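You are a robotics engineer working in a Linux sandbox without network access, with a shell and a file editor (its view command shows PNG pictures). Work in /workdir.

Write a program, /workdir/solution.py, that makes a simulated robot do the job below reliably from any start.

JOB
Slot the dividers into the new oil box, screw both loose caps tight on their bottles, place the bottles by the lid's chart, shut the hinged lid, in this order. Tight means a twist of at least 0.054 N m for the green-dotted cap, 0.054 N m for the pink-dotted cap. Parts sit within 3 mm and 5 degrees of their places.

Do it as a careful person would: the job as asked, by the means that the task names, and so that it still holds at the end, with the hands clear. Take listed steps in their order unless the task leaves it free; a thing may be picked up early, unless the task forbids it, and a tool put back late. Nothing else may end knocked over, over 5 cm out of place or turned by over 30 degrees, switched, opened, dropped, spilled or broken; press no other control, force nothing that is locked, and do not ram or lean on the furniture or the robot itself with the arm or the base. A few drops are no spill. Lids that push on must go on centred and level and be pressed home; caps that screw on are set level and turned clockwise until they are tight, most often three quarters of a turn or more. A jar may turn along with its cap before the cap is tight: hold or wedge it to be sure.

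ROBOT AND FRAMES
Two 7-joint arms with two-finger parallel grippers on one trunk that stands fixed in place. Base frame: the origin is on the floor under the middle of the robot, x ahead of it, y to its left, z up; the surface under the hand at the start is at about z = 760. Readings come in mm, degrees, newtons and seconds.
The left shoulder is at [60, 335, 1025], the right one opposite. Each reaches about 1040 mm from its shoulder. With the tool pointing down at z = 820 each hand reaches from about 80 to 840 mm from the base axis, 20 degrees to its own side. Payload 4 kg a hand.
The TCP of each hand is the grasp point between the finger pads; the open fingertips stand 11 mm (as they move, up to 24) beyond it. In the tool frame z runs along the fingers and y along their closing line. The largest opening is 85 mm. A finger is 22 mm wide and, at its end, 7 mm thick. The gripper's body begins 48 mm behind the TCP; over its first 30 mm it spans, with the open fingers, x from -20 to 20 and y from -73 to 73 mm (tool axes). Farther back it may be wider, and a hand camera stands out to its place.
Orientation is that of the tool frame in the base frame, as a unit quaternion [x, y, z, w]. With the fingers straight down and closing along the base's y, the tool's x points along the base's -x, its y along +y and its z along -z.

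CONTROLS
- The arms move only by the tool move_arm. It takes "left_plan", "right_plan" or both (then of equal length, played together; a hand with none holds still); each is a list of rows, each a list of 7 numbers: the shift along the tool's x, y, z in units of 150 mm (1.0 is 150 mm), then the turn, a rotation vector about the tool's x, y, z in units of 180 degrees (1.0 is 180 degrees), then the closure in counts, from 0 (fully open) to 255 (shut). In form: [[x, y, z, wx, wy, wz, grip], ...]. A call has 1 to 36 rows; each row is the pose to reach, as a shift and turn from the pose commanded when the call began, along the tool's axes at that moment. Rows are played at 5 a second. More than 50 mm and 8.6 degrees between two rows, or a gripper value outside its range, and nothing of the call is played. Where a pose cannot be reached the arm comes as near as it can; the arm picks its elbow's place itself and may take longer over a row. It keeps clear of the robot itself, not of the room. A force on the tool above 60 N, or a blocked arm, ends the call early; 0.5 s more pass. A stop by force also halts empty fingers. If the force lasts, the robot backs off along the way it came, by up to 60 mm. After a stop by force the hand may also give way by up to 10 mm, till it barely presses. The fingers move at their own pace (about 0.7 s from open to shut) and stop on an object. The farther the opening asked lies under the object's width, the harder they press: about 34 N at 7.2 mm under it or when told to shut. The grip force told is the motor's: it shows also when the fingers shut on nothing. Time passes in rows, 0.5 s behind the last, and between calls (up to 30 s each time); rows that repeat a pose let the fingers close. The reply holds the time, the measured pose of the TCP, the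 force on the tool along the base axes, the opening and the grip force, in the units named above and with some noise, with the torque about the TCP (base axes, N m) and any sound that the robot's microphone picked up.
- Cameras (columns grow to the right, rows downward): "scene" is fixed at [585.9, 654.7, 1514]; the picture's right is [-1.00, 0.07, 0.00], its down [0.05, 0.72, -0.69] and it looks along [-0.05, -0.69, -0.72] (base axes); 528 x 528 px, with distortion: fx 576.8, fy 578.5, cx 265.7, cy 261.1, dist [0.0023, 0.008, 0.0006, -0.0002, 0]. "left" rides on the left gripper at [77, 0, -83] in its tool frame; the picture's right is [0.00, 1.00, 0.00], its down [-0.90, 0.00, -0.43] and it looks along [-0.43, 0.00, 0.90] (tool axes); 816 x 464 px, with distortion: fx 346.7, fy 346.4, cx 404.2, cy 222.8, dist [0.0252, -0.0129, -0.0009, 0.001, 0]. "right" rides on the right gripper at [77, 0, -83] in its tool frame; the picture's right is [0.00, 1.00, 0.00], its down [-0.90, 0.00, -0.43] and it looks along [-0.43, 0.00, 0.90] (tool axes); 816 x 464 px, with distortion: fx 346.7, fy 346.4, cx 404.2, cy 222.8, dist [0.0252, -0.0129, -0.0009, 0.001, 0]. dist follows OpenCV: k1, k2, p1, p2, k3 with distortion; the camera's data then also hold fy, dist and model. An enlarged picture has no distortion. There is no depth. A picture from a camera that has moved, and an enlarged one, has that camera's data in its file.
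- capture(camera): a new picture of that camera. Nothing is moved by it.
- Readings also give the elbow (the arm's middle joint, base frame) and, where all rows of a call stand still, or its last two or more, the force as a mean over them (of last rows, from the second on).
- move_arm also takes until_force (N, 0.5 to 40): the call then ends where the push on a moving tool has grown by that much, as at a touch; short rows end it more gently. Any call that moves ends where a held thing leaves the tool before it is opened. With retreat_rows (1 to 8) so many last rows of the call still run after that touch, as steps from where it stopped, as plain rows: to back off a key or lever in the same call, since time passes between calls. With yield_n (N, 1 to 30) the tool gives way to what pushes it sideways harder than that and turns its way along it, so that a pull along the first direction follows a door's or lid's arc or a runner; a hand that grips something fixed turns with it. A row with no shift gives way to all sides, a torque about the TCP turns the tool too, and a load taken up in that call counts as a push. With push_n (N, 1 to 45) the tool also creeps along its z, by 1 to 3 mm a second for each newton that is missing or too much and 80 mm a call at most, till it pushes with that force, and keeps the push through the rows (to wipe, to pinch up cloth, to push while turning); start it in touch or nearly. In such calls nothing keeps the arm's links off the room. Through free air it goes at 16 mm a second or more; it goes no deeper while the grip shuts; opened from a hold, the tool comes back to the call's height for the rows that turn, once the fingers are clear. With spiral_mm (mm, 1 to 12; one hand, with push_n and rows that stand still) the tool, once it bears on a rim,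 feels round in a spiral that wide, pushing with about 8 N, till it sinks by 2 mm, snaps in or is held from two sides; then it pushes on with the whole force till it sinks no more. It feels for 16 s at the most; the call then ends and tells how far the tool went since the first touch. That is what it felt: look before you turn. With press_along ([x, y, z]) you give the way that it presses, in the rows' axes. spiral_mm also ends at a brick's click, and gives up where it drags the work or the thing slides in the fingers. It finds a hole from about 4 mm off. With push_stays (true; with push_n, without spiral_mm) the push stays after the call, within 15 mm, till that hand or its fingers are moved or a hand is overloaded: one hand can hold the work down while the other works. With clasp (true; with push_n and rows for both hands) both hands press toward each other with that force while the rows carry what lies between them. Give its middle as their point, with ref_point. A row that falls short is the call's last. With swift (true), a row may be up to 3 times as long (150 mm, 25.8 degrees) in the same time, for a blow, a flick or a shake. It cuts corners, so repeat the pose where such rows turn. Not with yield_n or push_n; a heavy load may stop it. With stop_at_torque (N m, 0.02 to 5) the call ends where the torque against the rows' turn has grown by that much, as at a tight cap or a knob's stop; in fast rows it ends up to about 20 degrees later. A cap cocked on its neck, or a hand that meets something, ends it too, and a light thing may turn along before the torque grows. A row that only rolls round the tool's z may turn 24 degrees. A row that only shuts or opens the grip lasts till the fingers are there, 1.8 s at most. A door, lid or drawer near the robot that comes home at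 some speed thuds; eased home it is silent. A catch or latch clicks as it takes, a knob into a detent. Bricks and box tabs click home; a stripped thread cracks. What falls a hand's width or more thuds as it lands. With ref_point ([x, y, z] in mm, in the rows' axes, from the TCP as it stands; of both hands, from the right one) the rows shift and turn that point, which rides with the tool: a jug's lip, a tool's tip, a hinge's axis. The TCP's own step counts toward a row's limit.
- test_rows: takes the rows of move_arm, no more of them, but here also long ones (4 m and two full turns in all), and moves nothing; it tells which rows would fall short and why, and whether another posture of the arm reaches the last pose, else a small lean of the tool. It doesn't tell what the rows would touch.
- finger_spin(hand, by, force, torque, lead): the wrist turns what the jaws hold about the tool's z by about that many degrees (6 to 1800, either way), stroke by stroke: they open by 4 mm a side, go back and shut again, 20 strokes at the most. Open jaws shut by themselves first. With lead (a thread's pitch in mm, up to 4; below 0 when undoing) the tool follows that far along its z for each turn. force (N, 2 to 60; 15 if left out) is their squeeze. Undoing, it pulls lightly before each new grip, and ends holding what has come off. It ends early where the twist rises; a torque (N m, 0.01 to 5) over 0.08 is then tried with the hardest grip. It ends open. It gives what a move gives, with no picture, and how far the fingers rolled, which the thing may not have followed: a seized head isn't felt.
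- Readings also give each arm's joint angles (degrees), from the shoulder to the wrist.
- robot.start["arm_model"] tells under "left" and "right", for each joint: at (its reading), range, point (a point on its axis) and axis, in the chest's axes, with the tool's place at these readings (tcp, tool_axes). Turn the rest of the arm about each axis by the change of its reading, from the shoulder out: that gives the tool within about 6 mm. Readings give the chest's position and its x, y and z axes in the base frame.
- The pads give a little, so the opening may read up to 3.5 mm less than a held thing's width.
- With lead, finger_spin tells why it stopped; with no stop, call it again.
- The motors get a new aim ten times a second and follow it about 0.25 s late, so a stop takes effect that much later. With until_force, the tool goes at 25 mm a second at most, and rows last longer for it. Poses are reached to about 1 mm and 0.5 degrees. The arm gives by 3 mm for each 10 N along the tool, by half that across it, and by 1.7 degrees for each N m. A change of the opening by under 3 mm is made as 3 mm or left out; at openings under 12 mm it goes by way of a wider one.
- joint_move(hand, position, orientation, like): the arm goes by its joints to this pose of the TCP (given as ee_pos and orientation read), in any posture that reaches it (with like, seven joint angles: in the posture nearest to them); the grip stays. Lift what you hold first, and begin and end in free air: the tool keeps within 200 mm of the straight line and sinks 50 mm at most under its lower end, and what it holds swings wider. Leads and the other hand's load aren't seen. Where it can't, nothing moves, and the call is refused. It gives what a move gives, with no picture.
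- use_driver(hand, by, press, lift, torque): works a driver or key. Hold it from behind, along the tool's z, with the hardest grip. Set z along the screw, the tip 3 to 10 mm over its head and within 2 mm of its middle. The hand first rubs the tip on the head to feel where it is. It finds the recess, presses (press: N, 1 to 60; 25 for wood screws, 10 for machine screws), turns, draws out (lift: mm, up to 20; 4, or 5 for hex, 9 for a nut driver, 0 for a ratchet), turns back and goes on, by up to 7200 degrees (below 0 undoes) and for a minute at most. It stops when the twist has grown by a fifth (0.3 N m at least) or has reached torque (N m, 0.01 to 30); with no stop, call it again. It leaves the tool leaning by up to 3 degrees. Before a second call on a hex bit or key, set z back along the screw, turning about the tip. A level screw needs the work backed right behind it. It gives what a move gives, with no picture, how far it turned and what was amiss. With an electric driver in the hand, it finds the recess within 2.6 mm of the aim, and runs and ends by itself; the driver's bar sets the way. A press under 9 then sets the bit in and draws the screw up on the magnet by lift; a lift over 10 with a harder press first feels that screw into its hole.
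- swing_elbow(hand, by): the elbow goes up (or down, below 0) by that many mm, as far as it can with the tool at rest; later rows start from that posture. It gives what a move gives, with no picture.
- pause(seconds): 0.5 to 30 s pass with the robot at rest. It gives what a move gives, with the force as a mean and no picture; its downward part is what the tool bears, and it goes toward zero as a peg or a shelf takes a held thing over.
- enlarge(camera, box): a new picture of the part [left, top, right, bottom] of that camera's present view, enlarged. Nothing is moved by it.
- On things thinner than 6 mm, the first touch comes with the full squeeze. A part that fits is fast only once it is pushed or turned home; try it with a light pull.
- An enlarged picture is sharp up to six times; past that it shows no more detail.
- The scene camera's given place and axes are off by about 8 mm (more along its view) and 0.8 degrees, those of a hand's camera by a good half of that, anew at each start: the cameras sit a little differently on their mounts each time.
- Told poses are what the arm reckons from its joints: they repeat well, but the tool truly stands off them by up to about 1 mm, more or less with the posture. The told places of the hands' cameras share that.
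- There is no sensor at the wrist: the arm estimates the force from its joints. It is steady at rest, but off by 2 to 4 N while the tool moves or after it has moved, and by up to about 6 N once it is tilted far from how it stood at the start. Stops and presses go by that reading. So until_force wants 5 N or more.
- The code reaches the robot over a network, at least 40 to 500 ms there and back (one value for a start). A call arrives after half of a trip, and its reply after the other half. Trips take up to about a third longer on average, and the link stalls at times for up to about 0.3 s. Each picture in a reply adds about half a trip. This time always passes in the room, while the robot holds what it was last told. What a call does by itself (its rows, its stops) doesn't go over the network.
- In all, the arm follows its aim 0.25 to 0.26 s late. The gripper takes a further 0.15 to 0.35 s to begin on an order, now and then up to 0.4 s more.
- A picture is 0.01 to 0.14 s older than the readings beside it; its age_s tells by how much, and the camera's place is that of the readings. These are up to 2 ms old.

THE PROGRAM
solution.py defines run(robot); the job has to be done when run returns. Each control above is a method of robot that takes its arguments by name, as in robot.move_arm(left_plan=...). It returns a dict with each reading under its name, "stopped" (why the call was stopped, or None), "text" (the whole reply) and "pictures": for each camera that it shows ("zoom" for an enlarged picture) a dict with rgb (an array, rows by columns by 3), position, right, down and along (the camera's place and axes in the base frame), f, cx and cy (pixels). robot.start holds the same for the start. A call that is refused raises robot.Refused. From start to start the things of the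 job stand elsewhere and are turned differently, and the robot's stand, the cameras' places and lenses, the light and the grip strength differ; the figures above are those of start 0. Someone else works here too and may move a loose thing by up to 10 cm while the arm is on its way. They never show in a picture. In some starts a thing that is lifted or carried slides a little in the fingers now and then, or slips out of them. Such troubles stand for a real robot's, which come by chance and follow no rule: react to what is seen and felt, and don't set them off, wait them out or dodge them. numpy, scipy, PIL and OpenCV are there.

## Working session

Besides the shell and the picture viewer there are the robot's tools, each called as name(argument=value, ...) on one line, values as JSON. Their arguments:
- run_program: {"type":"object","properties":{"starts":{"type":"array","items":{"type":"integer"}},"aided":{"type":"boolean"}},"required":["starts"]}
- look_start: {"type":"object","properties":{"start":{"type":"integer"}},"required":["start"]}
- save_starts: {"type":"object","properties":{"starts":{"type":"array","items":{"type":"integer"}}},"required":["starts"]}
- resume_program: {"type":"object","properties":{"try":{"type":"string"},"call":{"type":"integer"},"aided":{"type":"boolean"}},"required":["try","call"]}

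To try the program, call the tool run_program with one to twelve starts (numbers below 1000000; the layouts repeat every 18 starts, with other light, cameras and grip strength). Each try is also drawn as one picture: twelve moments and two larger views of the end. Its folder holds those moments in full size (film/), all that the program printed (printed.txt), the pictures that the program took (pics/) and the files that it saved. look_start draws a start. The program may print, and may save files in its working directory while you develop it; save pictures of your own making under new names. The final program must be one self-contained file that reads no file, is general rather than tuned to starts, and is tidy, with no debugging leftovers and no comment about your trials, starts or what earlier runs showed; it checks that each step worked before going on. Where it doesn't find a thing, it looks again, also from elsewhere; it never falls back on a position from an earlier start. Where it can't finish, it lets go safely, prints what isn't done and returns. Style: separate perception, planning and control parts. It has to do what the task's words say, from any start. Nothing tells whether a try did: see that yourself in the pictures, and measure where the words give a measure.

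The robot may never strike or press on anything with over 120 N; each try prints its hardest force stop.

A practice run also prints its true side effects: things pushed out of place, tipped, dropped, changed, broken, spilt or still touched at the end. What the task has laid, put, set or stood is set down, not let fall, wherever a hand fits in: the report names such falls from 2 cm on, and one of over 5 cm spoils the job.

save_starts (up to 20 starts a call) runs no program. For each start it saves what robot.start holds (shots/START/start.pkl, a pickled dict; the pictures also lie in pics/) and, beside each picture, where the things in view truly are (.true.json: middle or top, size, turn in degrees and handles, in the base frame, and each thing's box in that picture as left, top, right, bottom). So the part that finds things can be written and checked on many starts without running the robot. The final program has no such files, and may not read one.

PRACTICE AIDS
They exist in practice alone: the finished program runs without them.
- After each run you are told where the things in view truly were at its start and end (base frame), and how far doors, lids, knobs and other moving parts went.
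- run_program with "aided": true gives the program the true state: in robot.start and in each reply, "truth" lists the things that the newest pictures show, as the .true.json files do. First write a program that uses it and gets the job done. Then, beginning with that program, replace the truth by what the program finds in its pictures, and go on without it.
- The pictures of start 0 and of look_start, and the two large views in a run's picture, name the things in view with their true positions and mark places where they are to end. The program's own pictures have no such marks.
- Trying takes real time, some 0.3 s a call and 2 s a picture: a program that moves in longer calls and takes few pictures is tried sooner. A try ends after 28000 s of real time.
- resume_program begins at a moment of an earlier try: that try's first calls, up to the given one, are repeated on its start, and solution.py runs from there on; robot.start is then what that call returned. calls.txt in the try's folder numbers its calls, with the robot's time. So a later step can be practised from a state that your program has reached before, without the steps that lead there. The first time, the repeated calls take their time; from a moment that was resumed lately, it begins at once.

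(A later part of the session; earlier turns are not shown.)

```bash
cd /workdir; cat src/20_perception.py
```

```text
# ======================================================================================
# Perception
# ======================================================================================

class Camera:
    """A hand's camera: how it really sits on its mount, and how the grey mat looks to it."""

    def __init__(self):
        self.mount = np.zeros(6)        # shift and turn off its told pose, in the tool's axes
        self.grey = np.full(3, 110.0)


class View:
    """One picture. Its colours count in units of the mat's; where the fingers show it has none."""

    def __init__(self, camera, picture, hand_pose, opening):
        self.camera, self.picture, self.tool = camera, picture, axes(hand_pose)
        self.rgb = picture["rgb"].astype(np.float32)
        finger = finger_shape(opening)
        for part, mirror in product((finger[:70], finger[70:105], finger[105:]), (1.0, -1.0)):
            pixels = self.project(hand_pose[:3] + part * [1.0, mirror, 1.0] @ self.tool.T)
            cv2.fillConvexPoly(self.rgb, cv2.convexHull(np.clip(pixels, -3e3, 3e3).astype(np.int32)), (np.nan,) * 3)

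    @property
    def position(self):
        return self.picture["position"] + self.tool @ self.camera.mount[:3]

    @property
    def turn(self):
        return rotation(self.tool @ self.camera.mount[3:])

    def project(self, points):
        picture = self.picture
        local = (points - self.position) @ (self.turn @ np.c_[picture["right"], picture["down"], picture["along"]])
        x, y = np.clip(np.moveaxis(local[..., :2] / np.maximum(local[..., 2:], 1.0), -1, 0), -1.6, 1.6)
        k1, k2, p1, p2, k3 = picture.get("dist", np.zeros(5))
        r2 = np.minimum(x * x + y * y, 2.5)
        swell = 1.0 + r2 * (k1 + r2 * (k2 + r2 * k3))
        x, y = (x * swell + 2 * p1 * x * y + p2 * (r2 + 2 * x * x), y * swell + p1 * (r2 + 2 * y * y) + 2 * p2 * x * y)
        return np.stack([picture["cx"] + picture["f"] * x, picture["cy"] + picture.get("fy", picture["f"]) * y], -1)

    def colours(self, points):
        """The colours seen at a list or a table of points; NaN where they are out of sight."""
        pixels = self.project(points).astype(np.float32)
        seen = cv2.remap(self.rgb, pixels.reshape(-1, *pixels.shape[-2:]), None, cv2.INTER_LINEAR,
                         borderMode=cv2.BORDER_CONSTANT, borderValue=(np.nan,) * 3)
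        return seen.reshape(points.shape) / self.camera.grey.astype(np.float32)


class Sheet:
    """A level grid of points, to which pictures are rectified."""

    def __init__(self, low, high, step):
        self.step = step
        self.xy = np.stack(np.meshgrid(*(np.arange(a, b, step) for a, b in zip(low, high)), indexing="ij"), -1)

    def at(self, height):
        return np.dstack([self.xy, np.full(self.xy.shape[:2], height)])

    def offsets(self, reach):
        """The points of a filter's window, from its middle."""
        ticks = self.step * np.arange(-(reach // self.step), reach // self.step + 1)
        return np.stack(np.meshgrid(ticks, ticks, indexing="ij"), -1)


def mean_over(image, window):
    """The mean in a window round each point, of the part that is in sight."""
    seen = np.isfinite(image)
    total, share = (cv2.filter2D(layer.astype(np.float32), -1, (window / window.sum()).astype(np.float32),
                                 borderType=cv2.BORDER_CONSTANT) for layer in (np.where(seen, image, 0.0), seen))
    return np.where(share > 0.6, total / np.maximum(share, 0.6), np.nan)


def ramp(value, low, high):
    return np.clip((value - low) / (high - low), 0.0, 1.0)


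def warmth(colours):
    return colours[..., 0] - colours[..., 2]


def whiteness(colours):
    return colours.min(axis=-1)


def woodiness(colours):
    """Near 1 on pale wood; near 0 on the mat, on white things and on strong colours."""
    red, green, blue = np.moveaxis(colours + 0.03, -1, 0)
    return ramp(red / blue, 1.15, 1.35) * ramp(blue / red, 0.25, 0.35) * ramp(green / red, 0.62, 0.72)


# ---- fitting shapes to edges -----------------------------------------------------------

@dataclass
class Edges:
    """Points on the edges of a shape, with the edges' directions and the way out of the shape."""
    points: np.ndarray
    along: np.ndarray
    outward: np.ndarray

    def __add__(self, other):
        return Edges(*(np.vstack(pair) for pair in zip(vars(self).values(), vars(other).values())))

    def only(self, chosen):
        return Edges(*(part[chosen] for part in vars(self).values()))


def straight_edge(start, end, outward, step):
    points = np.linspace(start, end, max(2, int(norm(end - start) / step)))
    return Edges(points, np.tile(unit(end - start), (len(points), 1)), np.tile(outward, (len(points), 1)))


def trace(view, edges, feature, reach):
    """Where near each edge point the feature falls most steeply on the way out.

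    Gives how far out that is, the size of the fall, and the normal of the plane of sight there.
    """
    rays = edges.points - view.position
    across = unit(np.cross(edges.along, rays))
    across *= np.where(np.sum(across * edges.outward, axis=1) < 0, -1.0, 1.0)[:, None]
    pixel = np.median(norm(rays)) / view.picture["f"]
    blur = max(0.9 * pixel, 0.25)
    offsets = np.arange(-reach - 3 * blur, reach + 3.5 * blur, blur / 2)
    line = edges.points[:, None] + offsets[:, None] * across[:, None]
    profiles = np.mean([feature(view.colours(line + aside * edges.along[:, None])) for aside in (-0.6, 0.0, 0.6)], axis=0)
    falls = np.nan_to_num(-5.0 * gaussian_filter1d(profiles, 2.0, axis=1, order=1, truncate=3.0))[:, 5:-5]
    peak = 1 + np.argmax(falls[:, 1:-1], axis=1)
    before, fall, after = (falls[np.arange(len(peak)), peak + k] for k in (-1, 0, 1))
    found = offsets[5 + peak] + blur / 2 * np.clip((after - before) / np.maximum(4 * fall - 2 * (before + after), 1e-6), -1, 1)
    fall = np.where((fall >= before) & (fall >= after), fall, 0.0)
    return found, fall, unit(np.cross(edges.along, rays + found[:, None] * across))


def settle(misses, guess, slack, scale):
    """The numbers, within about `slack` of the guess, that make the misses least, outliers aside."""
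    def costs(change):
        miss = misses(guess + change * slack) / scale
        return np.r_[np.sign(miss) * np.sqrt(np.log1p(miss ** 2)), change]
    return guess + least_squares(costs, np.zeros(len(guess)), max_nfev=12).x * slack


# ---- the box, the mat and the chart ----------------------------------------------------

def spot_box(view):
    """The rough place of the open box: a wooden rim with none outside it on three sides."""
    sheet = Sheet((250.0, -450.0), (900.0, 450.0), 2.0)
    wood = woodiness(view.colours(sheet.at(RIM_Z)))
    best = (0.55, None)
    for yaw in np.arange(-60.0, 61.0, 4.0):
        local = sheet.offsets(110.0) @ rotation(yaw * UP)[:2, :2]
        beyond = np.abs(local) - BOX_HALF
        out = beyond.max(axis=-1)
        sides = [(beyond[..., 0] == out) & (local[..., 0] < 0)] + [
            (beyond[..., 1] == out) & (s * local[..., 1] > 0) for s in (1, -1)]
        score = np.nan_to_num(np.min([mean_over(wood, side & (-WALL < out) & (out < 0))
                                      - mean_over(wood, side & (0 < out) & (out < WALL)) for side in sides], axis=0))
        if score.max() > best[0]:
            best = (score.max(), Box(sheet.xy.reshape(-1, 2)[score.argmax()], yaw))
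    return best[1]


def grey_of_mat(view, box):
    """The mat's colour in front of the box and to its right, as the camera gives it."""
    points = np.vstack([lattice((-120, -60, MAT_Z), (-85, 60, MAT_Z), 5.0), lattice((-60, -130, MAT_Z), (60, -95, MAT_Z), 5.0)])
    return np.nanmedian(view.colours(box.place(points)), axis=0) * view.camera.grey


def rim_edges(inner):
    """The outer or the inner edges of the rim in the box's frame, the hinge and the grooves left out."""
    half, edges = BOX_HALF - WALL * inner, []
    for axis, end in ((0, -1), (1, 1), (1, -1), (0, 1))[:3 + inner]:
        normal, along = np.eye(3)[axis] * end, np.eye(3)[1 - axis]
        middle, span = normal * half[axis] + RIM_Z * UP, along * (half[1 - axis] - 3.0)
        edge = straight_edge(middle - span, middle + span, normal * (-1 if inner else 1), 3.5)
        edges.append(edge.only(np.abs(np.abs(edge.points @ along) - CELL_PITCH[1 - axis] / 2) > 6.0 * inner))
    return sum(edges[1:], edges[0])


def fit_box(views, box, calibrate=False):
    """The box fitted to its rim in these views, or None. Can find the camera's mount as well."""
    camera = views[0].camera
    numbers = np.r_[box.centre, box.yaw, camera.mount]
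    slack = np.r_[30.0, 30.0, 10.0, np.repeat([3.0, 0.4], 3)][:9 if calibrate else 3]
    for reach in (11.0, 5.0, 2.0, 1.2):
        sightings = []
        for view, inner in product(views, (False, True)[:1 + (reach < 3.0)]):
            rim = rim_edges(inner)
            edges = Edges(box.place(rim.points), rim.along @ box.axes.T, rim.outward @ box.axes.T)
            _, fall, normals = trace(view, edges, whiteness if inner else warmth, reach)
            good = fall > (0.08 if inner else 0.25)
            sightings.append((view, rim.points[good], normals[good] @ view.turn))

        def misses(trial):
            camera.mount = np.r_[trial, numbers[len(trial):]][3:]
            there = Box(trial[:2], trial[2])
            return np.concatenate([np.sum((there.place(points) - view.position) * (normals @ view.turn.T), axis=1)
                                   for view, points, normals in sightings])

        numbers[:len(slack)] = settle(misses, numbers[:len(slack)], slack, reach / 3.0)
        close = np.sum(np.abs(misses(numbers)) < (0.8 if calibrate else 0.6))
        box = Box(numbers[:2].copy(), numbers[2])
    return box if close > 60 * len(views) else None
```

```bash
cd /workdir; cat src/30_planning.py
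```

```text
# ======================================================================================
# Planning
# ======================================================================================

SHOULDER = {"left": np.array([60.0, 335.0, 1025.0]), "right": np.array([60.0, -335.0, 1025.0])}
UPPER_ARM, FOREARM, WRIST_TO_TCP = 421.0, 314.4, 309.5
WRIST_RANGE = (265.0, 712.0)            # distance from the shoulder at which the arm is at ease
ROLL_RANGE = 160.0                      # either way from the direction in which the arm points
JAW_CLEARANCE = 12.0                    # the jaws come down this much wider than the thing


def item_shape(item):
    """Points on a bottle or cap."""
    across = np.linalg.svd(item.axis[None])[2][1:]
    ring = np.array([heading(a)[:2] for a in range(0, 360, 45)]) @ across * item.radius
    return np.vstack([item.base + h * item.axis + ring for h in np.linspace(0.0, HEIGHT[item.kind], 4)])


def divider_shape(divider):
    points = lattice((-divider.length / 2, 0, -DIVIDER_HEIGHT), (divider.length / 2, 0, 0), 12.0)
    return divider.top + points @ rotation(divider.yaw * UP).T


def in_tool(hand_pose, points):
    return (points - hand_pose[:3]) @ axes(hand_pose)


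def between(start, goal, shift=15.0, turn=8.0):
    """Poses on the straight way from one pose to the other, the first left out."""
    change = goal - start
    count = int(max(1, np.ceil(norm(change[:3]) / shift), np.ceil(norm(change[3:]) / turn)))
    return [start + change * k / count for k in range(1, count + 1)]


def tray(middle, frame, half_depth):
    """The five boards of the box or of its lid, each as middle, axes and half size."""
    half, boards = np.r_[BOX_HALF, half_depth], []
    for axis, end in ((0, 1), (0, -1), (1, 1), (1, -1), (2, 1)):
        size = half.copy()
        size[axis] = WALL / 2 if axis < 2 else (FLOOR_Z - MAT_Z) / 2
        boards.append((middle + end * (half[axis] - size[axis]) * frame[:, axis], frame, size))
    return boards


class Obstacles:
    """What stands on the table, as blocks and cylinders, but for the thing that is handled."""

    def __init__(self, world, without=None):
        box, self.mat = world.box, world.mat
        self.blocks = (
            tray(box.point(0.0, 0.0, (MAT_Z + RIM_Z) / 2), box.axes * [1, 1, -1], (RIM_Z - MAT_Z) / 2)
            + tray(box.lid_point(world.lid, LID_LENGTH / 2, 0.0, LID_DEPTH / 2), box.lid_axes(world.lid), LID_DEPTH / 2))
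        for divider in world.dividers:
            if divider is not without:
                size = np.array([divider.length, DIVIDER_THICKNESS, DIVIDER_HEIGHT]) / 2
                self.blocks.append((divider.top - size[2] * UP, rotation(divider.yaw * UP), size))
        for holder in world.holders:
            self.blocks.append((np.r_[holder.top[:2], MAT_Z], rotation(holder.yaw * UP), np.array([42.0, 10.0, 13.0])))
        self.cylinders = []
        for item in world.items:
            if item is not without:
                self.cylinders.append((item.base, item.axis, CAP_RADIUS, HEIGHT[item.kind]))
                if item.kind != "cap":
                    self.cylinders.append((item.base, item.axis, BODY_RADIUS, 37.0))

    def distance(self, points):
        """How far each point is from the nearest thing (the table and the mat aside)."""
        gaps = [np.abs((points - middle) @ frame) - half for middle, frame, half in self.blocks]
        for base, axis, radius, length in self.cylinders:
            along = (points - base) @ axis
            out = norm(points - base - along[:, None] * axis)
            gaps.append(np.c_[out - radius, np.abs(along - length / 2) - length / 2, np.full(len(out), -1e3)])
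        gaps = np.array(gaps)
        return (norm(np.maximum(gaps, 0.0)) + np.minimum(gaps.max(axis=2), 0.0)).min(axis=0)

    def clearance(self, shape, hand_poses, enough=30.0):
        """The least gap that a shape, riding with the tool, leaves at these poses."""
        points = np.vstack([p[:3] + shape @ axes(p).T for p in hand_poses])
        ground = np.where(self.mat.margin(points) > -2.0, MAT_Z, TABLE_Z)
        if np.any(points[:, 2] < ground - 0.5):
            return -10.0
        points = points[points[:, 2] < RIM_Z + LID_LENGTH + enough]
        return min(enough, self.distance(points).min()) if len(points) else enough


def facing(hand, point):
    return azimuth(point[:3] - SHOULDER[hand])


def unwound(hand, hand_pose):
    """The same pose, its side given by the angle that keeps the wrist nearest to mid-range."""
    middle = facing(hand, hand_pose)
    return pose(hand_pose[:3], middle + wrap(hand_pose[3] - middle), *hand_pose[4:])


def wrist_and_elbow(hand, hand_pose):
    """Where they are, from the shoulder, when the elbow is as high as it can be."""
    wrist = hand_pose[:3] - WRIST_TO_TCP * axes(hand_pose)[:, 2] - SHOULDER[hand]
    span = norm(wrist)
    rise = (np.arcsin(wrist[2] / span)
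            + np.arccos(np.clip((UPPER_ARM ** 2 + span ** 2 - FOREARM ** 2) / (2 * UPPER_ARM * span), -1.0, 1.0)))
    return wrist, UPPER_ARM * (np.cos(rise) * heading(azimuth(wrist)) + np.sin(rise) * UP)


def in_reach(hand, hand_pose, roll=ROLL_RANGE, bend=12.0):
    """Whether the arm takes that pose well away from its limits and from straight joints."""
    wrist, elbow = wrist_and_elbow(hand, hand_pose)
    forearm, tool, outward = (wrist - elbow) / FOREARM, axes(hand_pose)[:, 2], heading(azimuth(wrist))
    inward = forearm[2] * outward - (forearm @ outward) * UP
    bent = np.arccos(np.clip(forearm @ tool, -1.0, 1.0))
    return bool(WRIST_RANGE[0] < norm(wrist) < WRIST_RANGE[1] and elbow @ outward > 80.0
                and bend < np.degrees(bent) < 113.0 and tool @ inward > -0.5 * np.sin(bent)
                and abs(hand_pose[3] - facing(hand, hand_pose)) <= roll)


def route(obstacles, shape, start, goal, margin=10.0):
    """Up, across and down again, as low as the way is free."""
    for height in np.arange(max(start[2], goal[2]), 1150.0, 12.0):
        corners = [raised(p, height - p[2]) for p in (start, goal)]
        if obstacles.clearance(shape, corners[:1] + between(*corners, 20.0, 12.0)) >= margin:
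            break
    way = [start] + corners + [goal]
    return [b for a, b in zip(way, way[1:]) if norm(b - a) > 0.5 or b is goal]


def viewpoint(target, side, lean, distance, tilt=0.0):
    """The pose in which the hand's camera looks straight at the target from that far."""
    attitude = pose(np.zeros(3), side, lean, tilt)
    return shifted(attitude, target - axes(attitude) @ (CAMERA_AT + distance * CAMERA_ALONG))


def reachable_viewpoint(hand, world, target, side, lean, distance):
    """That viewpoint, slanted away from the shoulder and drawn back as far as it has to be."""
    obstacles, shape = Obstacles(world), hand_shape(85.0)
    outward = np.radians(side - facing(hand, target))
    for extra, slant in product((0.0, 30.0, 60.0), (0.0, 8.0, 16.0, 24.0, 32.0, 40.0, -10.0, -20.0)):
        view = unwound(hand, viewpoint(target, side, lean + slant * np.cos(outward), distance + extra,
                                       -slant * np.sin(outward)))
        if in_reach(hand, view) and obstacles.clearance(shape, [view]) > 15.0:
            return view
    return None


def pad_reach(lean):
    """How far below the TCP the lowest corner of a pad is at that lean."""
    return TIP * np.cos(np.radians(lean)) + PAD_HALF * np.sin(np.radians(abs(lean)))


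def pad_line(item):
    """How near to its base the pads may come: they take bottles by the cap or neck."""
    return {"bottle": 44.0, "open": 42.0, "cap": 2.5}[item.kind]


def grasp_from_above(item, side, lean, shallow=0.0):
    point = item.base + (pad_line(item) + shallow + pad_reach(lean)) * UP
    return pose(point - 18.0 * np.sin(np.radians(lean)) * heading(side), side, lean)


def grasp_lying(item, lean):
    """The hand leans over the item's top end; with a lean below 0 the camera is on that side."""
    along = heading(azimuth(item.axis))
    point = (item.base + (pad_line(item) + pad_reach(90.0 - abs(lean))) * along
             + (2.5 - item.radius + pad_reach(lean)) * UP)
    return pose(point, azimuth(along if lean < 0 else -along), lean)


def grasp_across(item, side):
    """Straight down on a lying item: on a cap, or on the body of a bottle."""
    point = item.base + min(HEIGHT[item.kind] / 2, 22.0) * item.axis
    return pose(point + (2.5 - item.radius + TIP) * UP, side + wrap(2 * (azimuth(item.axis) - side)) / 2)


def delivery(grasp, point, target, side, lean):
    """The pose that brings a point of the thing, taken in that grasp, to the target.

    The point lies in the thing's middle plane, which the jaws have drawn to their own middle.
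    """
    attitude = pose(np.zeros(3), side, lean)
    return shifted(attitude, target - axes(attitude) @ (in_tool(grasp, point) * [1, 0, 1]))


def rate(hand, obstacles, shape, hand_pose, rise=60.0, roll=ROLL_RANGE):
    """The gap that the hand keeps on its way down to that pose, or None out of reach."""
    if not (in_reach(hand, hand_pose, roll) and in_reach(hand, raised(hand_pose, rise), roll)):
        return None
    return obstacles.clearance(shape, [raised(hand_pose, h) for h in np.linspace(0.0, rise, 4)], 12.0)


def best_side(hand, obstacles, opening, pose_at):
    """Of all sides, the pose with the most room and the least twist of the wrist, with its merit."""
    shape, options = hand_shape(opening), []
    for side in np.arange(-180.0, 180.0, 15.0):
        option = unwound(hand, pose_at(side))
        gap = rate(hand, obstacles, shape, option)
        if gap is not None and gap > 0.5:
            options.append((gap - abs(option[3] - facing(hand, option)) / 45.0, option))
    return max(options, key=lambda option: option[0], default=(-np.inf, None))


def plan_transfer(hand, world, item, target, leans=(0.0, 10.0, 18.0, 26.0)):
    """A grasp of an upright item, and the pose that stands it at the target."""
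    obstacles, width = Obstacles(world, item), 2 * CAP_RADIUS
    there, plans = replace(item, base=target), []
    for lean in leans:
        merit_down, down = best_side(hand, obstacles, width + 6.0, lambda s: grasp_from_above(there, s, lean))
        if down is not None:
            merit_up, up = best_side(hand, obstacles, width + JAW_CLEARANCE, lambda s: grasp_from_above(item, s, lean))
            if up is not None:
                plans.append((min(merit_up, merit_down) - lean / 10.0, up, down))
    if not plans:
        raise Setback("no free grasp")
    return max(plans, key=lambda plan: plan[0])[1:]


def plan_cap_grasp(hand, world, cap):
    """The side from which to take a cap, and by how much less deep: the mat's edge may be near."""
    obstacles = Obstacles(world, cap)
    for shallow in (0.0, MAT_Z - TABLE_Z - 1.0):
        _, grasp = best_side(hand, obstacles, 2 * CAP_RADIUS + JAW_CLEARANCE,
                             lambda side: grasp_from_above(cap, side, 0.0, shallow))
        if grasp is not None:
            return grasp[3], shallow
    raise Setback("no free grasp of the cap")


def grasp_divider(divider, side, lean):
    point = divider.top + (pad_reach(lean) - 13.0 - abs(lean) / 10.0) * UP
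    return pose(point - 18.0 * np.sin(np.radians(lean)) * heading(side), side, lean)


def plan_divider(hand, world, divider, slot):
    """A grasp of a standing divider, and the pose that seats it in the slot."""
    obstacles, plans = Obstacles(world, divider), []
    wide, narrow = hand_shape(24.0), hand_shape(12.0)
    for lean, flip_up, flip_down in product((0.0, 10.0, -10.0, 20.0, -20.0, 28.0, -28.0), (0.0, 180.0), (0.0, 180.0)):
        up = unwound(hand, grasp_divider(divider, divider.yaw + flip_up, lean))
        down = unwound(hand, grasp_divider(slot, slot.yaw + flip_down, lean))
        gaps = rate(hand, obstacles, wide, up), rate(hand, obstacles, narrow, down)
        if None not in gaps and min(gaps) > -1.0:
            plans.append((min(gaps) - abs(lean) / 4.0 - abs(up[3] - down[3]) / 90.0, up, down))
    if not plans:
        raise Setback("no free grasp of the divider")
    return max(plans, key=lambda plan: plan[0])[1:]


def plans_to_hold(world, item, grasp):
    """Ways for the right hand to hold the body of a bottle that hangs in the left hand.

    Each is the left hand's pose, and the right hand's poses in waiting and at the bottle.
    """
    obstacles, shape = Obstacles(world, item), hand_shape(45.0)
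    for lift, across, side in product((60.0, 85.0), (10.0, -30.0, 50.0), (90.0, 75.0, 55.0)):
        base = world.box.point(-BOX_HALF[0] - 35.0, across, MAT_Z + lift)
        left = delivery(grasp, item.base, base, side, 0.0)
        hold = pose(base + 17.0 * UP, side, 85.0)
        waiting, hold = (shifted(hold, -back * axes(hold)[:, 2]) for back in (130.0, 13.0))
        if (in_reach("left", left) and in_reach("right", hold) and in_reach("right", waiting)
                and obstacles.clearance(shape, [waiting, *between(waiting, hold, 40.0)]) > 6.0):
            yield left, waiting, hold


def free_spots(world, item, room=24.0):
    """Places on the mat where the item could stand with room around it, the nearest first."""
    mat = world.mat
    spots = lattice((*-mat.half, MAT_Z), (*mat.half, MAT_Z), 14.0) @ rotation(mat.yaw * UP).T + np.r_[mat.centre, 0.0]
    spots = spots[mat.margin(spots) > 22.0]
    obstacles = Obstacles(world, item)
    gaps = np.min([obstacles.distance(spots + h * UP) for h in (10.0, 50.0, 110.0)], axis=0)
    spots = spots[gaps > item.radius + room]
    return spots[np.argsort(norm(spots - item.middle))]


def room_to_turn(world, bottle, place):
    """Whether the left hand can turn all the way round on the bottle, were it to stand there."""
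    sides = facing("left", place) + np.arange(-ROLL_RANGE, ROLL_RANGE + 1.0, 20.0)
    poses = [grasp_from_above(Item("bottle", place, UP), side, 0.0) for side in sides]
    return (in_reach("left", raised(poses[1], 60.0))
            and Obstacles(world, bottle).clearance(hand_shape(2 * CAP_RADIUS + JAW_CLEARANCE), poses) > 2.5)


def plans_to_stand_up(hand, world, item):
    """Pairs of a grasp of a lying item and the pose that stands it on the mat, the best first."""
    obstacles, plans = Obstacles(world, item), []
    shape = hand_shape(2 * item.radius + JAW_CLEARANCE)
    spots = free_spots(world, item)
    for lean in (-22.0, -32.0, 45.0):
        grasp = unwound(hand, grasp_lying(item, lean))
        gap_up = rate(hand, obstacles, shape, grasp)
        if gap_up is None or gap_up < 0.5:
            continue
        for spot, side in product(spots[:80:5], np.arange(-180.0, 180.0, 20.0)):
            down = unwound(hand, delivery(grasp, item.base, spot, side, lean - 90.0 * np.sign(lean)))
            way = between(raised(grasp, 50.0), raised(down, 30.0), 100.0, 15.0)
            if all(in_reach(hand, p, 125.0, 25.0) for p in way[::-1]):
                gap = rate(hand, obstacles, shape, down, 40.0) or 0.0
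                if gap > 5.0:
                    cost = abs(down[3] - grasp[3]) / 60.0 + norm(spot - item.middle) / 30.0 + abs(lean) / 8.0
                    plans.append((cost - min(gap, gap_up), grasp, down))
    return [plan[1:] for plan in sorted(plans, key=lambda plan: plan[0])]


def plan_to_lay_elsewhere(hand, world, item):
    """A grasp of a lying item from above, and the pose that lays it where it is easily stood up."""
    obstacles, shape = Obstacles(world, item), hand_shape(2 * item.radius + JAW_CLEARANCE)
    grasps = [unwound(hand, grasp_across(item, side)) for side in azimuth(item.axis) + np.array([0.0, 180.0])]
    grasps = [grasp for grasp in grasps if (rate(hand, obstacles, shape, grasp) or 0.0) > 0.5]
    for spot, turn, grasp in product(free_spots(world, item, 30.0)[::6], (90.0, -90.0, 45.0), grasps):
        middle = spot + item.radius * UP
        laid = replace(item, base=middle - HEIGHT[item.kind] / 2 * heading(turn), axis=heading(turn))
        down = unwound(hand, delivery(grasp, item.middle, middle, grasp[3] + turn - azimuth(item.axis), 0.0))
        later = unwound(hand, grasp_lying(laid, -22.0))
        if (all((rate(hand, obstacles, shape, p) or 0.0) > 5.0 for p in (down, later))
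                and plans_to_stand_up(hand, replace(world, items=[laid if i is item else i for i in world.items]), laid)):
            return grasp, down
    raise Setback("no way to stand the thing up")


def lid_path(box, side, offset):
    """Poses and openings with which the open jaws, astride the lid, swing it shut.

    The far finger pushes the lid over; then the lid sinks onto the near one and rides it down.
    """
    path = []
    for angle in np.arange(LID_OPEN, 3.9, -2.0):
        slant = np.interp(angle, [0.0, 50.0, 70.0], [45.0, 40.0, 28.0])
        attitude = pose(np.zeros(3), box.yaw + side, 0.0, -slant * np.sign(side))
        along = axes(attitude)[:, 2]
        across = np.cross(along, box.axes[:, 1])
        across *= np.sign(across[2])
        lip, back = (box.lid_point(angle, LID_LENGTH, offset, out) for out in (0.0, LID_DEPTH))
        opening = np.interp(angle, [20.0, 40.0, 62.0, 80.0], [85.0, 58.0, 58.0, 85.0])
        tip = np.interp(opening, [45.0, 65.0, 85.0], [21.7, 17.5, 11.0])
        bite = np.interp(angle, [4.0, 14.0, 60.0, 90.0], [4.0, 15.0, 15.0, 11.0])
        pushing = np.clip((angle - 50.0) / 6.0, 0.0, 1.0)
        middle = pushing * (back @ across - opening / 2) + (1 - pushing) * (lip @ across + opening / 2)
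        depth = (max(lip @ along, back @ along) + bite) - tip
        point = lip + (middle - lip @ across) * across + (depth - lip @ along) * along
        path.append((shifted(attitude, point), opening))
        if angle == LID_OPEN:
            path = [(shifted(path[0][0], gap * across), opening) for gap in (12.0, 8.0, 4.0, 0.0)]
    return path + [(shifted(path[-1][0], -gap * across), opening) for gap in (2.0, 4.0, 6.0)]


def near(hand_pose, other):
    """The same pose, its side counted within half a turn of the other's."""
    return pose(hand_pose[:3], other[3] + wrap(hand_pose[3] - other[3]), *hand_pose[4:])
```

```bash
cd /workdir; cat src/40_control.py src/50_job.py
```

```text
# ======================================================================================
# Control
# ======================================================================================

def closure(opening):
    return float(np.clip(255.0 * (1.0 - opening / 85.0), 0.0, 255.0))


class Arm:
    """One arm. Rows count from the pose last commanded, so that pose is tracked here: each call
    ends a little off it at random, and a small filter averages those readings."""

    def __init__(self, robot, name):
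        self.robot, self.name = robot, name
        self.reply = robot.start
        self.opening = self.width
        self.load = None                # points of the thing held, in the tool frame
        self.pose = pose(np.zeros(3), facing(name, self.read("ee_pos")))
        self.resync()

    def read(self, key):
        return np.array(self.reply[f"{self.name}_{key}"], float)

    @property
    def width(self):
        return float(self.read("gripper_width"))

    def measured(self):
        """The pose as last read."""
        side, pitch, roll = Rotation.from_quat(self.read("orientation")).as_euler("ZYX", degrees=True)
        return pose(self.read("ee_pos"), self.pose[3] + wrap(side - self.pose[3]), -pitch, wrap(roll - 180.0))

    def resync(self):
        self.pose = self.measured()
        self.axes = axes(self.pose)
        self.doubt_shift, self.doubt_turn = 100.0, 10.0

    def rows(self, poses, openings):
        return [[*map(float, (p[:3] - self.pose[:3]) @ self.axes / 150.0),
                 *map(float, rotation_vector(self.axes.T @ axes(p)) / 180.0),
                 closure(opening)] for p, opening in zip(poses, openings)]

    def send(self, rows, **options):
        self.reply = self.robot.move_arm(**{f"{self.name}_plan": rows}, **options)

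    def play(self, poses, openings, **options):
        """One call of move_arm. Tells whether the last pose was reached."""
        self.send(self.rows(poses, openings), **options)
        start, goal = self.pose, poses[-1]
        self.opening = openings[-1]
        self.pose = (start + goal) / 2
        found = self.measured()
        miss, twist = found[:3] - goal[:3], rotation_vector(axes(found) @ axes(goal).T)
        if self.reply["stopped"] or "push_n" in options or norm(miss) > 4.0 or norm(twist) > 2.5:
            self.resync()
            return False
        self.pose, self.axes = goal.copy(), axes(goal)
        self.doubt_shift += np.radians(norm(goal[:3] - start[:3])) ** 2 * self.doubt_turn + 0.002
        gain = self.doubt_shift / (self.doubt_shift + 0.16)
        self.pose[:3] += gain * miss
        self.doubt_shift *= 1.0 - gain
        if norm(goal[3:] - start[3:]) > 1.0:
            gain = self.doubt_turn / (self.doubt_turn + 0.09)
            self.axes = rotation(gain * twist) @ self.axes
            self.doubt_turn = self.doubt_turn * (1.0 - gain) + 0.001
        return True

    def follow(self, goals, opening=None, shift=45.0, turn=8.0, **options):
        """Goes through the poses, as far as it gets. Tells whether the last one was reached."""
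        poses = [p for a, b in zip([self.pose, *goals], goals) for p in between(a, b, shift, turn)]
        opening = self.opening if opening is None else opening
        while poses:
            count = 1
            while count < min(36, len(poses)) and np.abs(poses[count] - self.pose)[3:].sum() < 175.0:
                count += 1
            arrived = self.play(poses[:count], [opening] * count, **options)
            poses = poses[count:]
            if self.load is not None and self.width < 1.0:
                self.load = None
                raise Setback("the thing slipped out of the fingers")
            if self.reply["stopped"]:
                return False
        return arrived

    def move(self, goals, opening=None, **options):
        """Like follow, in free air: the last pose has to be reached."""
        for _ in range(3):
            if self.follow(goals, opening, **options):
                return
            if self.reply["stopped"]:
                raise Setback(self.reply["stopped"])
            goals = goals[-1:]
        raise Setback("a pose is out of reach")

    def lower(self, goal, force=6.0, step=5.0):
        """Goes slowly until it touches or arrives. Tells how far above the goal it ended."""
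        self.follow([goal], shift=step, until_force=force)
        return self.read("ee_pos")[2] - goal[2]

    def rise(self, height):
        """Straight up from where the hand is, whatever it was told last."""
        self.resync()
        self.move([raised(self.pose, height)])

    def roll(self, degrees, step, **options):
        """Turns the tool about its own axis; clockwise, seen from behind, is positive."""
        turns = np.linspace(0.0, degrees, int(np.ceil(abs(degrees) / step)) + 1)[1:]
        self.send([[0.0] * 5 + [float(turn) / 180.0, closure(self.opening)] for turn in turns], **options)
        self.pose[3] -= degrees * (0.5 if self.reply["stopped"] else 1.0)
        self.resync()

    def jaws(self, opening):
        self.opening = opening
        self.send([[0.0] * 6 + [closure(opening)]])

    def grasp(self, points, width):
        """Shuts on a thing of that width, which then rides with the tool."""
        self.jaws(0.0)
        if not max(1.0, width - 3.5) < self.width < width + 1.5:
            raise Setback(f"the jaws closed to {self.width:.1f} mm on a thing {width:.0f} mm wide")
        self.load = in_tool(self.measured(), points)

    def release(self, extra):
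        self.load = None
        self.jaws(self.width + extra)

    def can_follow(self, goals):
        poses = [p for a, b in zip([self.pose, *goals], goals) for p in between(a, b, 200.0, 30.0)]
        reply = self.robot.test_rows(**{f"{self.name}_plan": self.rows(poses[:36], [self.opening] * 36)})
        return not reply.get(f"{self.name} hand would fall short")

    def travel(self, world, goal, opening=None, without=None):
        """Goes to the pose over whatever stands in the way."""
        self.raise_elbow()
        shape = hand_shape(max(self.width, opening or 0.0))
        if self.load is not None:
            shape = np.vstack([shape, self.load])
        self.move(route(Obstacles(world, without), shape, self.pose, goal), opening)

    def raise_elbow(self):
        """Turning the wrist lets the elbow drift down and out; this brings it back up."""
        sunk = SHOULDER[self.name][2] + wrist_and_elbow(self.name, self.pose)[1][2] - self.read("elbow")[2]
        if sunk > 25.0:
            self.reply = self.robot.swing_elbow(hand=self.name, by=float(sunk))

    def unfold(self):
        """Where the wrist has flipped over, brings the arm back to its posture at the start."""
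        joints = self.read("joint angles")
        if joints[5] < 10.0 or abs(joints[4]) > 90.0:
            like = [*self.robot.start[f"{self.name}_joint angles"][:6], 0.0]
            self.reply = self.robot.joint_move(hand=self.name, position=self.read("ee_pos").tolist(),
                                               orientation=self.read("orientation").tolist(), like=like)
            self.resync()

    def spin(self, degrees, torque, lead):
        """Turns a cap until the twist reaches that torque. Tells whether it did."""
        self.reply = self.robot.finger_spin(hand=self.name, by=degrees, force=25.0, torque=torque, lead=lead)
        self.opening = self.width
        self.resync()
        return "rose to the torque" in (self.reply["stopped"] or "")


# ======================================================================================
# The job
# ======================================================================================

PARK = {"left": pose((500.0, 460.0, 1050.0), 0.0), "right": pose((500.0, -460.0, 1050.0), 0.0)}
TIGHT_TWIST = 0.10                      # N m; well above the 0.054 N m that count as tight
THREAD_PITCH = 3.3
STROKE = 310.0                          # as far as the wrist turns a cap in one go
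HOVER = 45.0                            # height above a grasp from which the last look is taken


class Job:
    def __init__(self, robot):
        self.left, self.right = Arm(robot, "left"), Arm(robot, "right")
        self.cameras = {name: Camera(robot, name) for name in ("left", "right")}
        self.world = World()
        self.chart = None
        self.tight = set()

    # ---- handling ------------------------------------------------------------------

    def park(self, arm):
        if self.world.box is None:
            arm.move([PARK[arm.name]])
        elif norm(arm.pose - PARK[arm.name]) > 20.0:
            arm.travel(self.world, PARK[arm.name])
            arm.unfold()

    def other(self, arm):
        return self.right if arm is self.left else self.left

    def take(self, arm, item, grasp_of, width=None):
        """Looks at the item from just above, grasps it, and returns it as found with the grasp."""
        width = width or 2 * (NECK_RADIUS if item.kind == "open" else CAP_RADIUS)
        arm.travel(self.world, raised(grasp_of(item), HOVER), width + JAW_CLEARANCE)
        self.look_closely(arm, item)
        grasp = grasp_of(item)
        arm.move([raised(grasp, 22.0)])
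        if arm.lower(grasp) > 2.0:
            raise Setback("the fingers came down on something")
        arm.grasp(item_shape(item), width)
        grasp = arm.measured()
        arm.move([raised(arm.pose, 50.0)], shift=15.0)
        return grasp

    def put(self, arm, item, down, extra=JAW_CLEARANCE, hover=14.0):
        """Carries the held item over the pose, sets it down by touch and lets go."""
        arm.travel(self.world, raised(down, hover), without=item)
        self.look_at_held(arm)
        short = arm.lower(raised(down, -2.5)) - 2.5
        if short > 9.0:
            raise Setback("the thing met something before it was down")
        arm.release(extra)

    def lay_elsewhere(self, arm, item):
        up, down = plan_to_lay_elsewhere(arm.name, self.world, item)
        spot = down[:3] + axes(down) @ in_tool(up, item.middle)
        grasp = self.take(arm, item, lambda thing: grasp_across(thing, up[3]), 2 * item.radius)
        self.put(arm, item, delivery(grasp, item.middle, spot, down[3], 0.0))
        arm.rise(40.0)

    def stand_up(self, arm, item):
        for grasp, down in plans_to_stand_up(arm.name, self.world, item)[:12]:
            if arm.can_follow([raised(grasp, 90.0), grasp, raised(grasp, 90.0), raised(down, 60.0), down]):
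                break
        else:
            return self.lay_elsewhere(arm, item)
        spot = down[:3] + axes(down) @ in_tool(grasp, item.base)
        grasp = self.take(arm, item, lambda thing: near(grasp_lying(thing, grasp[4]), grasp))
        down = delivery(grasp, item.base, spot, *down[3:5])
        self.put(arm, item, down)
        item.base, item.axis = spot, UP
        arm.move([shifted(arm.pose, 25.0 * UP - 25.0 * axes(arm.pose)[:, 2])])
        self.park(arm)

    def transfer(self, arm, item, target):
        up, down = plan_transfer(arm.name, self.world, item, target)
        grasp = self.take(arm, item, lambda thing: grasp_from_above(thing, *up[3:5]))
        down = delivery(grasp, item.base, target, *down[3:5])
        self.put(arm, item, down, 6.0, hover=RIM_Z - FLOOR_Z + 10.0)
        item.base = target
        arm.rise(30.0)

    def insert(self, arm, divider, slot):
        up, down = plan_divider(arm.name, self.world, divider, slot)
        arm.travel(self.world, raised(up, HOVER), 24.0)
        self.look_at_divider(arm, divider)
        up = near(grasp_divider(divider, divider.yaw + 180.0 * round((up[3] - divider.yaw) / 180.0), up[4]), up)
        arm.move([raised(up, 18.0)])
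        if arm.lower(up) > 2.0:
            raise Setback("the fingers came down on something")
        arm.grasp(divider_shape(divider), DIVIDER_THICKNESS)
        down = delivery(arm.measured(), divider.top, slot.top, *down[3:5])
        arm.move([raised(arm.pose, 50.0)], shift=15.0)
        self.look_at_held(arm)
        for nudge in (0.0, -1.0, 1.0, -2.0, 2.0):
            entry = shifted(down, nudge * heading(slot.yaw) + (RIM_Z - FLOOR_Z) * UP)
            arm.travel(self.world, raised(entry, 10.0), without=divider)
            self.look_at_held(arm)
            if arm.lower(raised(entry, -8.0), 5.0, 2.5) < 2.0:
                break
            arm.rise(12.0)
        if arm.lower(raised(down, -1.5), 8.0) > 9.0:
            raise Setback("the divider did not go in")
        arm.release(9.0)
        divider.top, divider.yaw = slot.top, slot.yaw
        arm.rise(40.0)

    def screw_on(self, arm, cap, bottle):
        """Sets the cap on the neck and runs it down, pressing the bottle onto the mat meanwhile."""
        side, shallow = plan_cap_grasp(arm.name, self.world, cap)
        grasp = self.take(arm, cap, lambda thing: grasp_from_above(thing, side, 0.0, shallow))
        side = facing(arm.name, bottle.base) + STROKE / 2

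        def seated():
            return delivery(grasp, cap.base, bottle.base + CAP_REST * UP, side, 0.0)

        arm.travel(self.world, raised(seated(), 50.0), without=cap)
        self.look_closely(arm, bottle)
        arm.move([raised(seated(), 14.0)])
        if arm.lower(raised(seated(), -2.5)) > 6.0:
            raise Setback("the cap did not slip over the neck")
        self.world.items.remove(cap)
        bottle.kind = "bottle"
        arm.roll(STROKE, 12.0, push_n=10.0)
        arm.release(JAW_CLEARANCE)
        arm.rise(20.0)
        arm.roll(-STROKE, 22.0)
        arm.move([raised(grasp_from_above(bottle, side, 0.0), 15.0)])
        arm.lower(grasp_from_above(bottle, side, 0.0))
        arm.grasp(item_shape(bottle), 2 * CAP_RADIUS)
        arm.roll(STROKE, 12.0, push_n=10.0)
        arm.release(JAW_CLEARANCE)
        arm.rise(40.0)

    def tighten(self, bottle):
        """The right hand holds the bottle while the left one turns the cap up to its twist."""
        left, right = self.left, self.right
        up, down = plan_transfer(left.name, self.world, bottle, bottle.base, leans=(0.0,))
        for station, waiting, hold in plans_to_hold(self.world, bottle, up):
            if right.can_follow([raised(waiting, 100.0), waiting, hold]):
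                break
        else:
            raise Setback("no way to hold the bottle")
        self.park(left)
        right.move([raised(waiting, 100.0), waiting], 45.0)
        grasp = self.take(left, bottle, lambda thing: grasp_from_above(thing, up[3], 0.0))
        hanging = station[:3] + axes(station) @ (in_tool(grasp, bottle.base) * [1, 0, 1])
        left.travel(self.world, station, without=bottle)
        right.move([hold], shift=15.0)
        right.grasp(hanging[None], 2 * BODY_RADIUS)
        tight = any(left.spin(360.0, TIGHT_TWIST, THREAD_PITCH) for _ in range(2))
        left.move([grasp_from_above(replace(bottle, base=hanging), station[3], 0.0)])
        left.grasp(item_shape(replace(bottle, base=hanging)), 2 * CAP_RADIUS)
        grasp = left.measured()
        right.release(20.0)
        right.move([waiting])
        self.put(left, bottle, delivery(grasp, hanging, bottle.base, *down[3:5]))
        left.rise(30.0)
        self.park(right)
        if tight:
            self.tight.add(bottle.colour)

    def swing_lid(self):
        box = self.world.box
        for arm, side in product((self.left, self.right) if box.centre[1] > 0 else (self.right, self.left), (90.0, -90.0)):
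            path = lid_path(box, side, 25.0 if arm is self.left else -25.0)
            poses = [p for p, _ in path]
            above = shifted(poses[0], -45.0 * axes(poses[0])[:, 2])
            if arm.can_follow([above] + poses[::8] + poses[-1:]):
                break
        else:
            raise Setback("the lid is out of reach")
        self.park(self.other(arm))
        arm.travel(self.world, above, 85.0)
        arm.move(poses[:1], shift=10.0)
        for start in range(1, len(path), 30):
            if not arm.play(*zip(*path[start:start + 30]), until_force=15.0):
                raise Setback("the lid met something")
        self.world.lid = 0.0
        arm.move([shifted(arm.pose, -30.0 * axes(arm.pose)[:, 2] + 10.0 * UP)])
```

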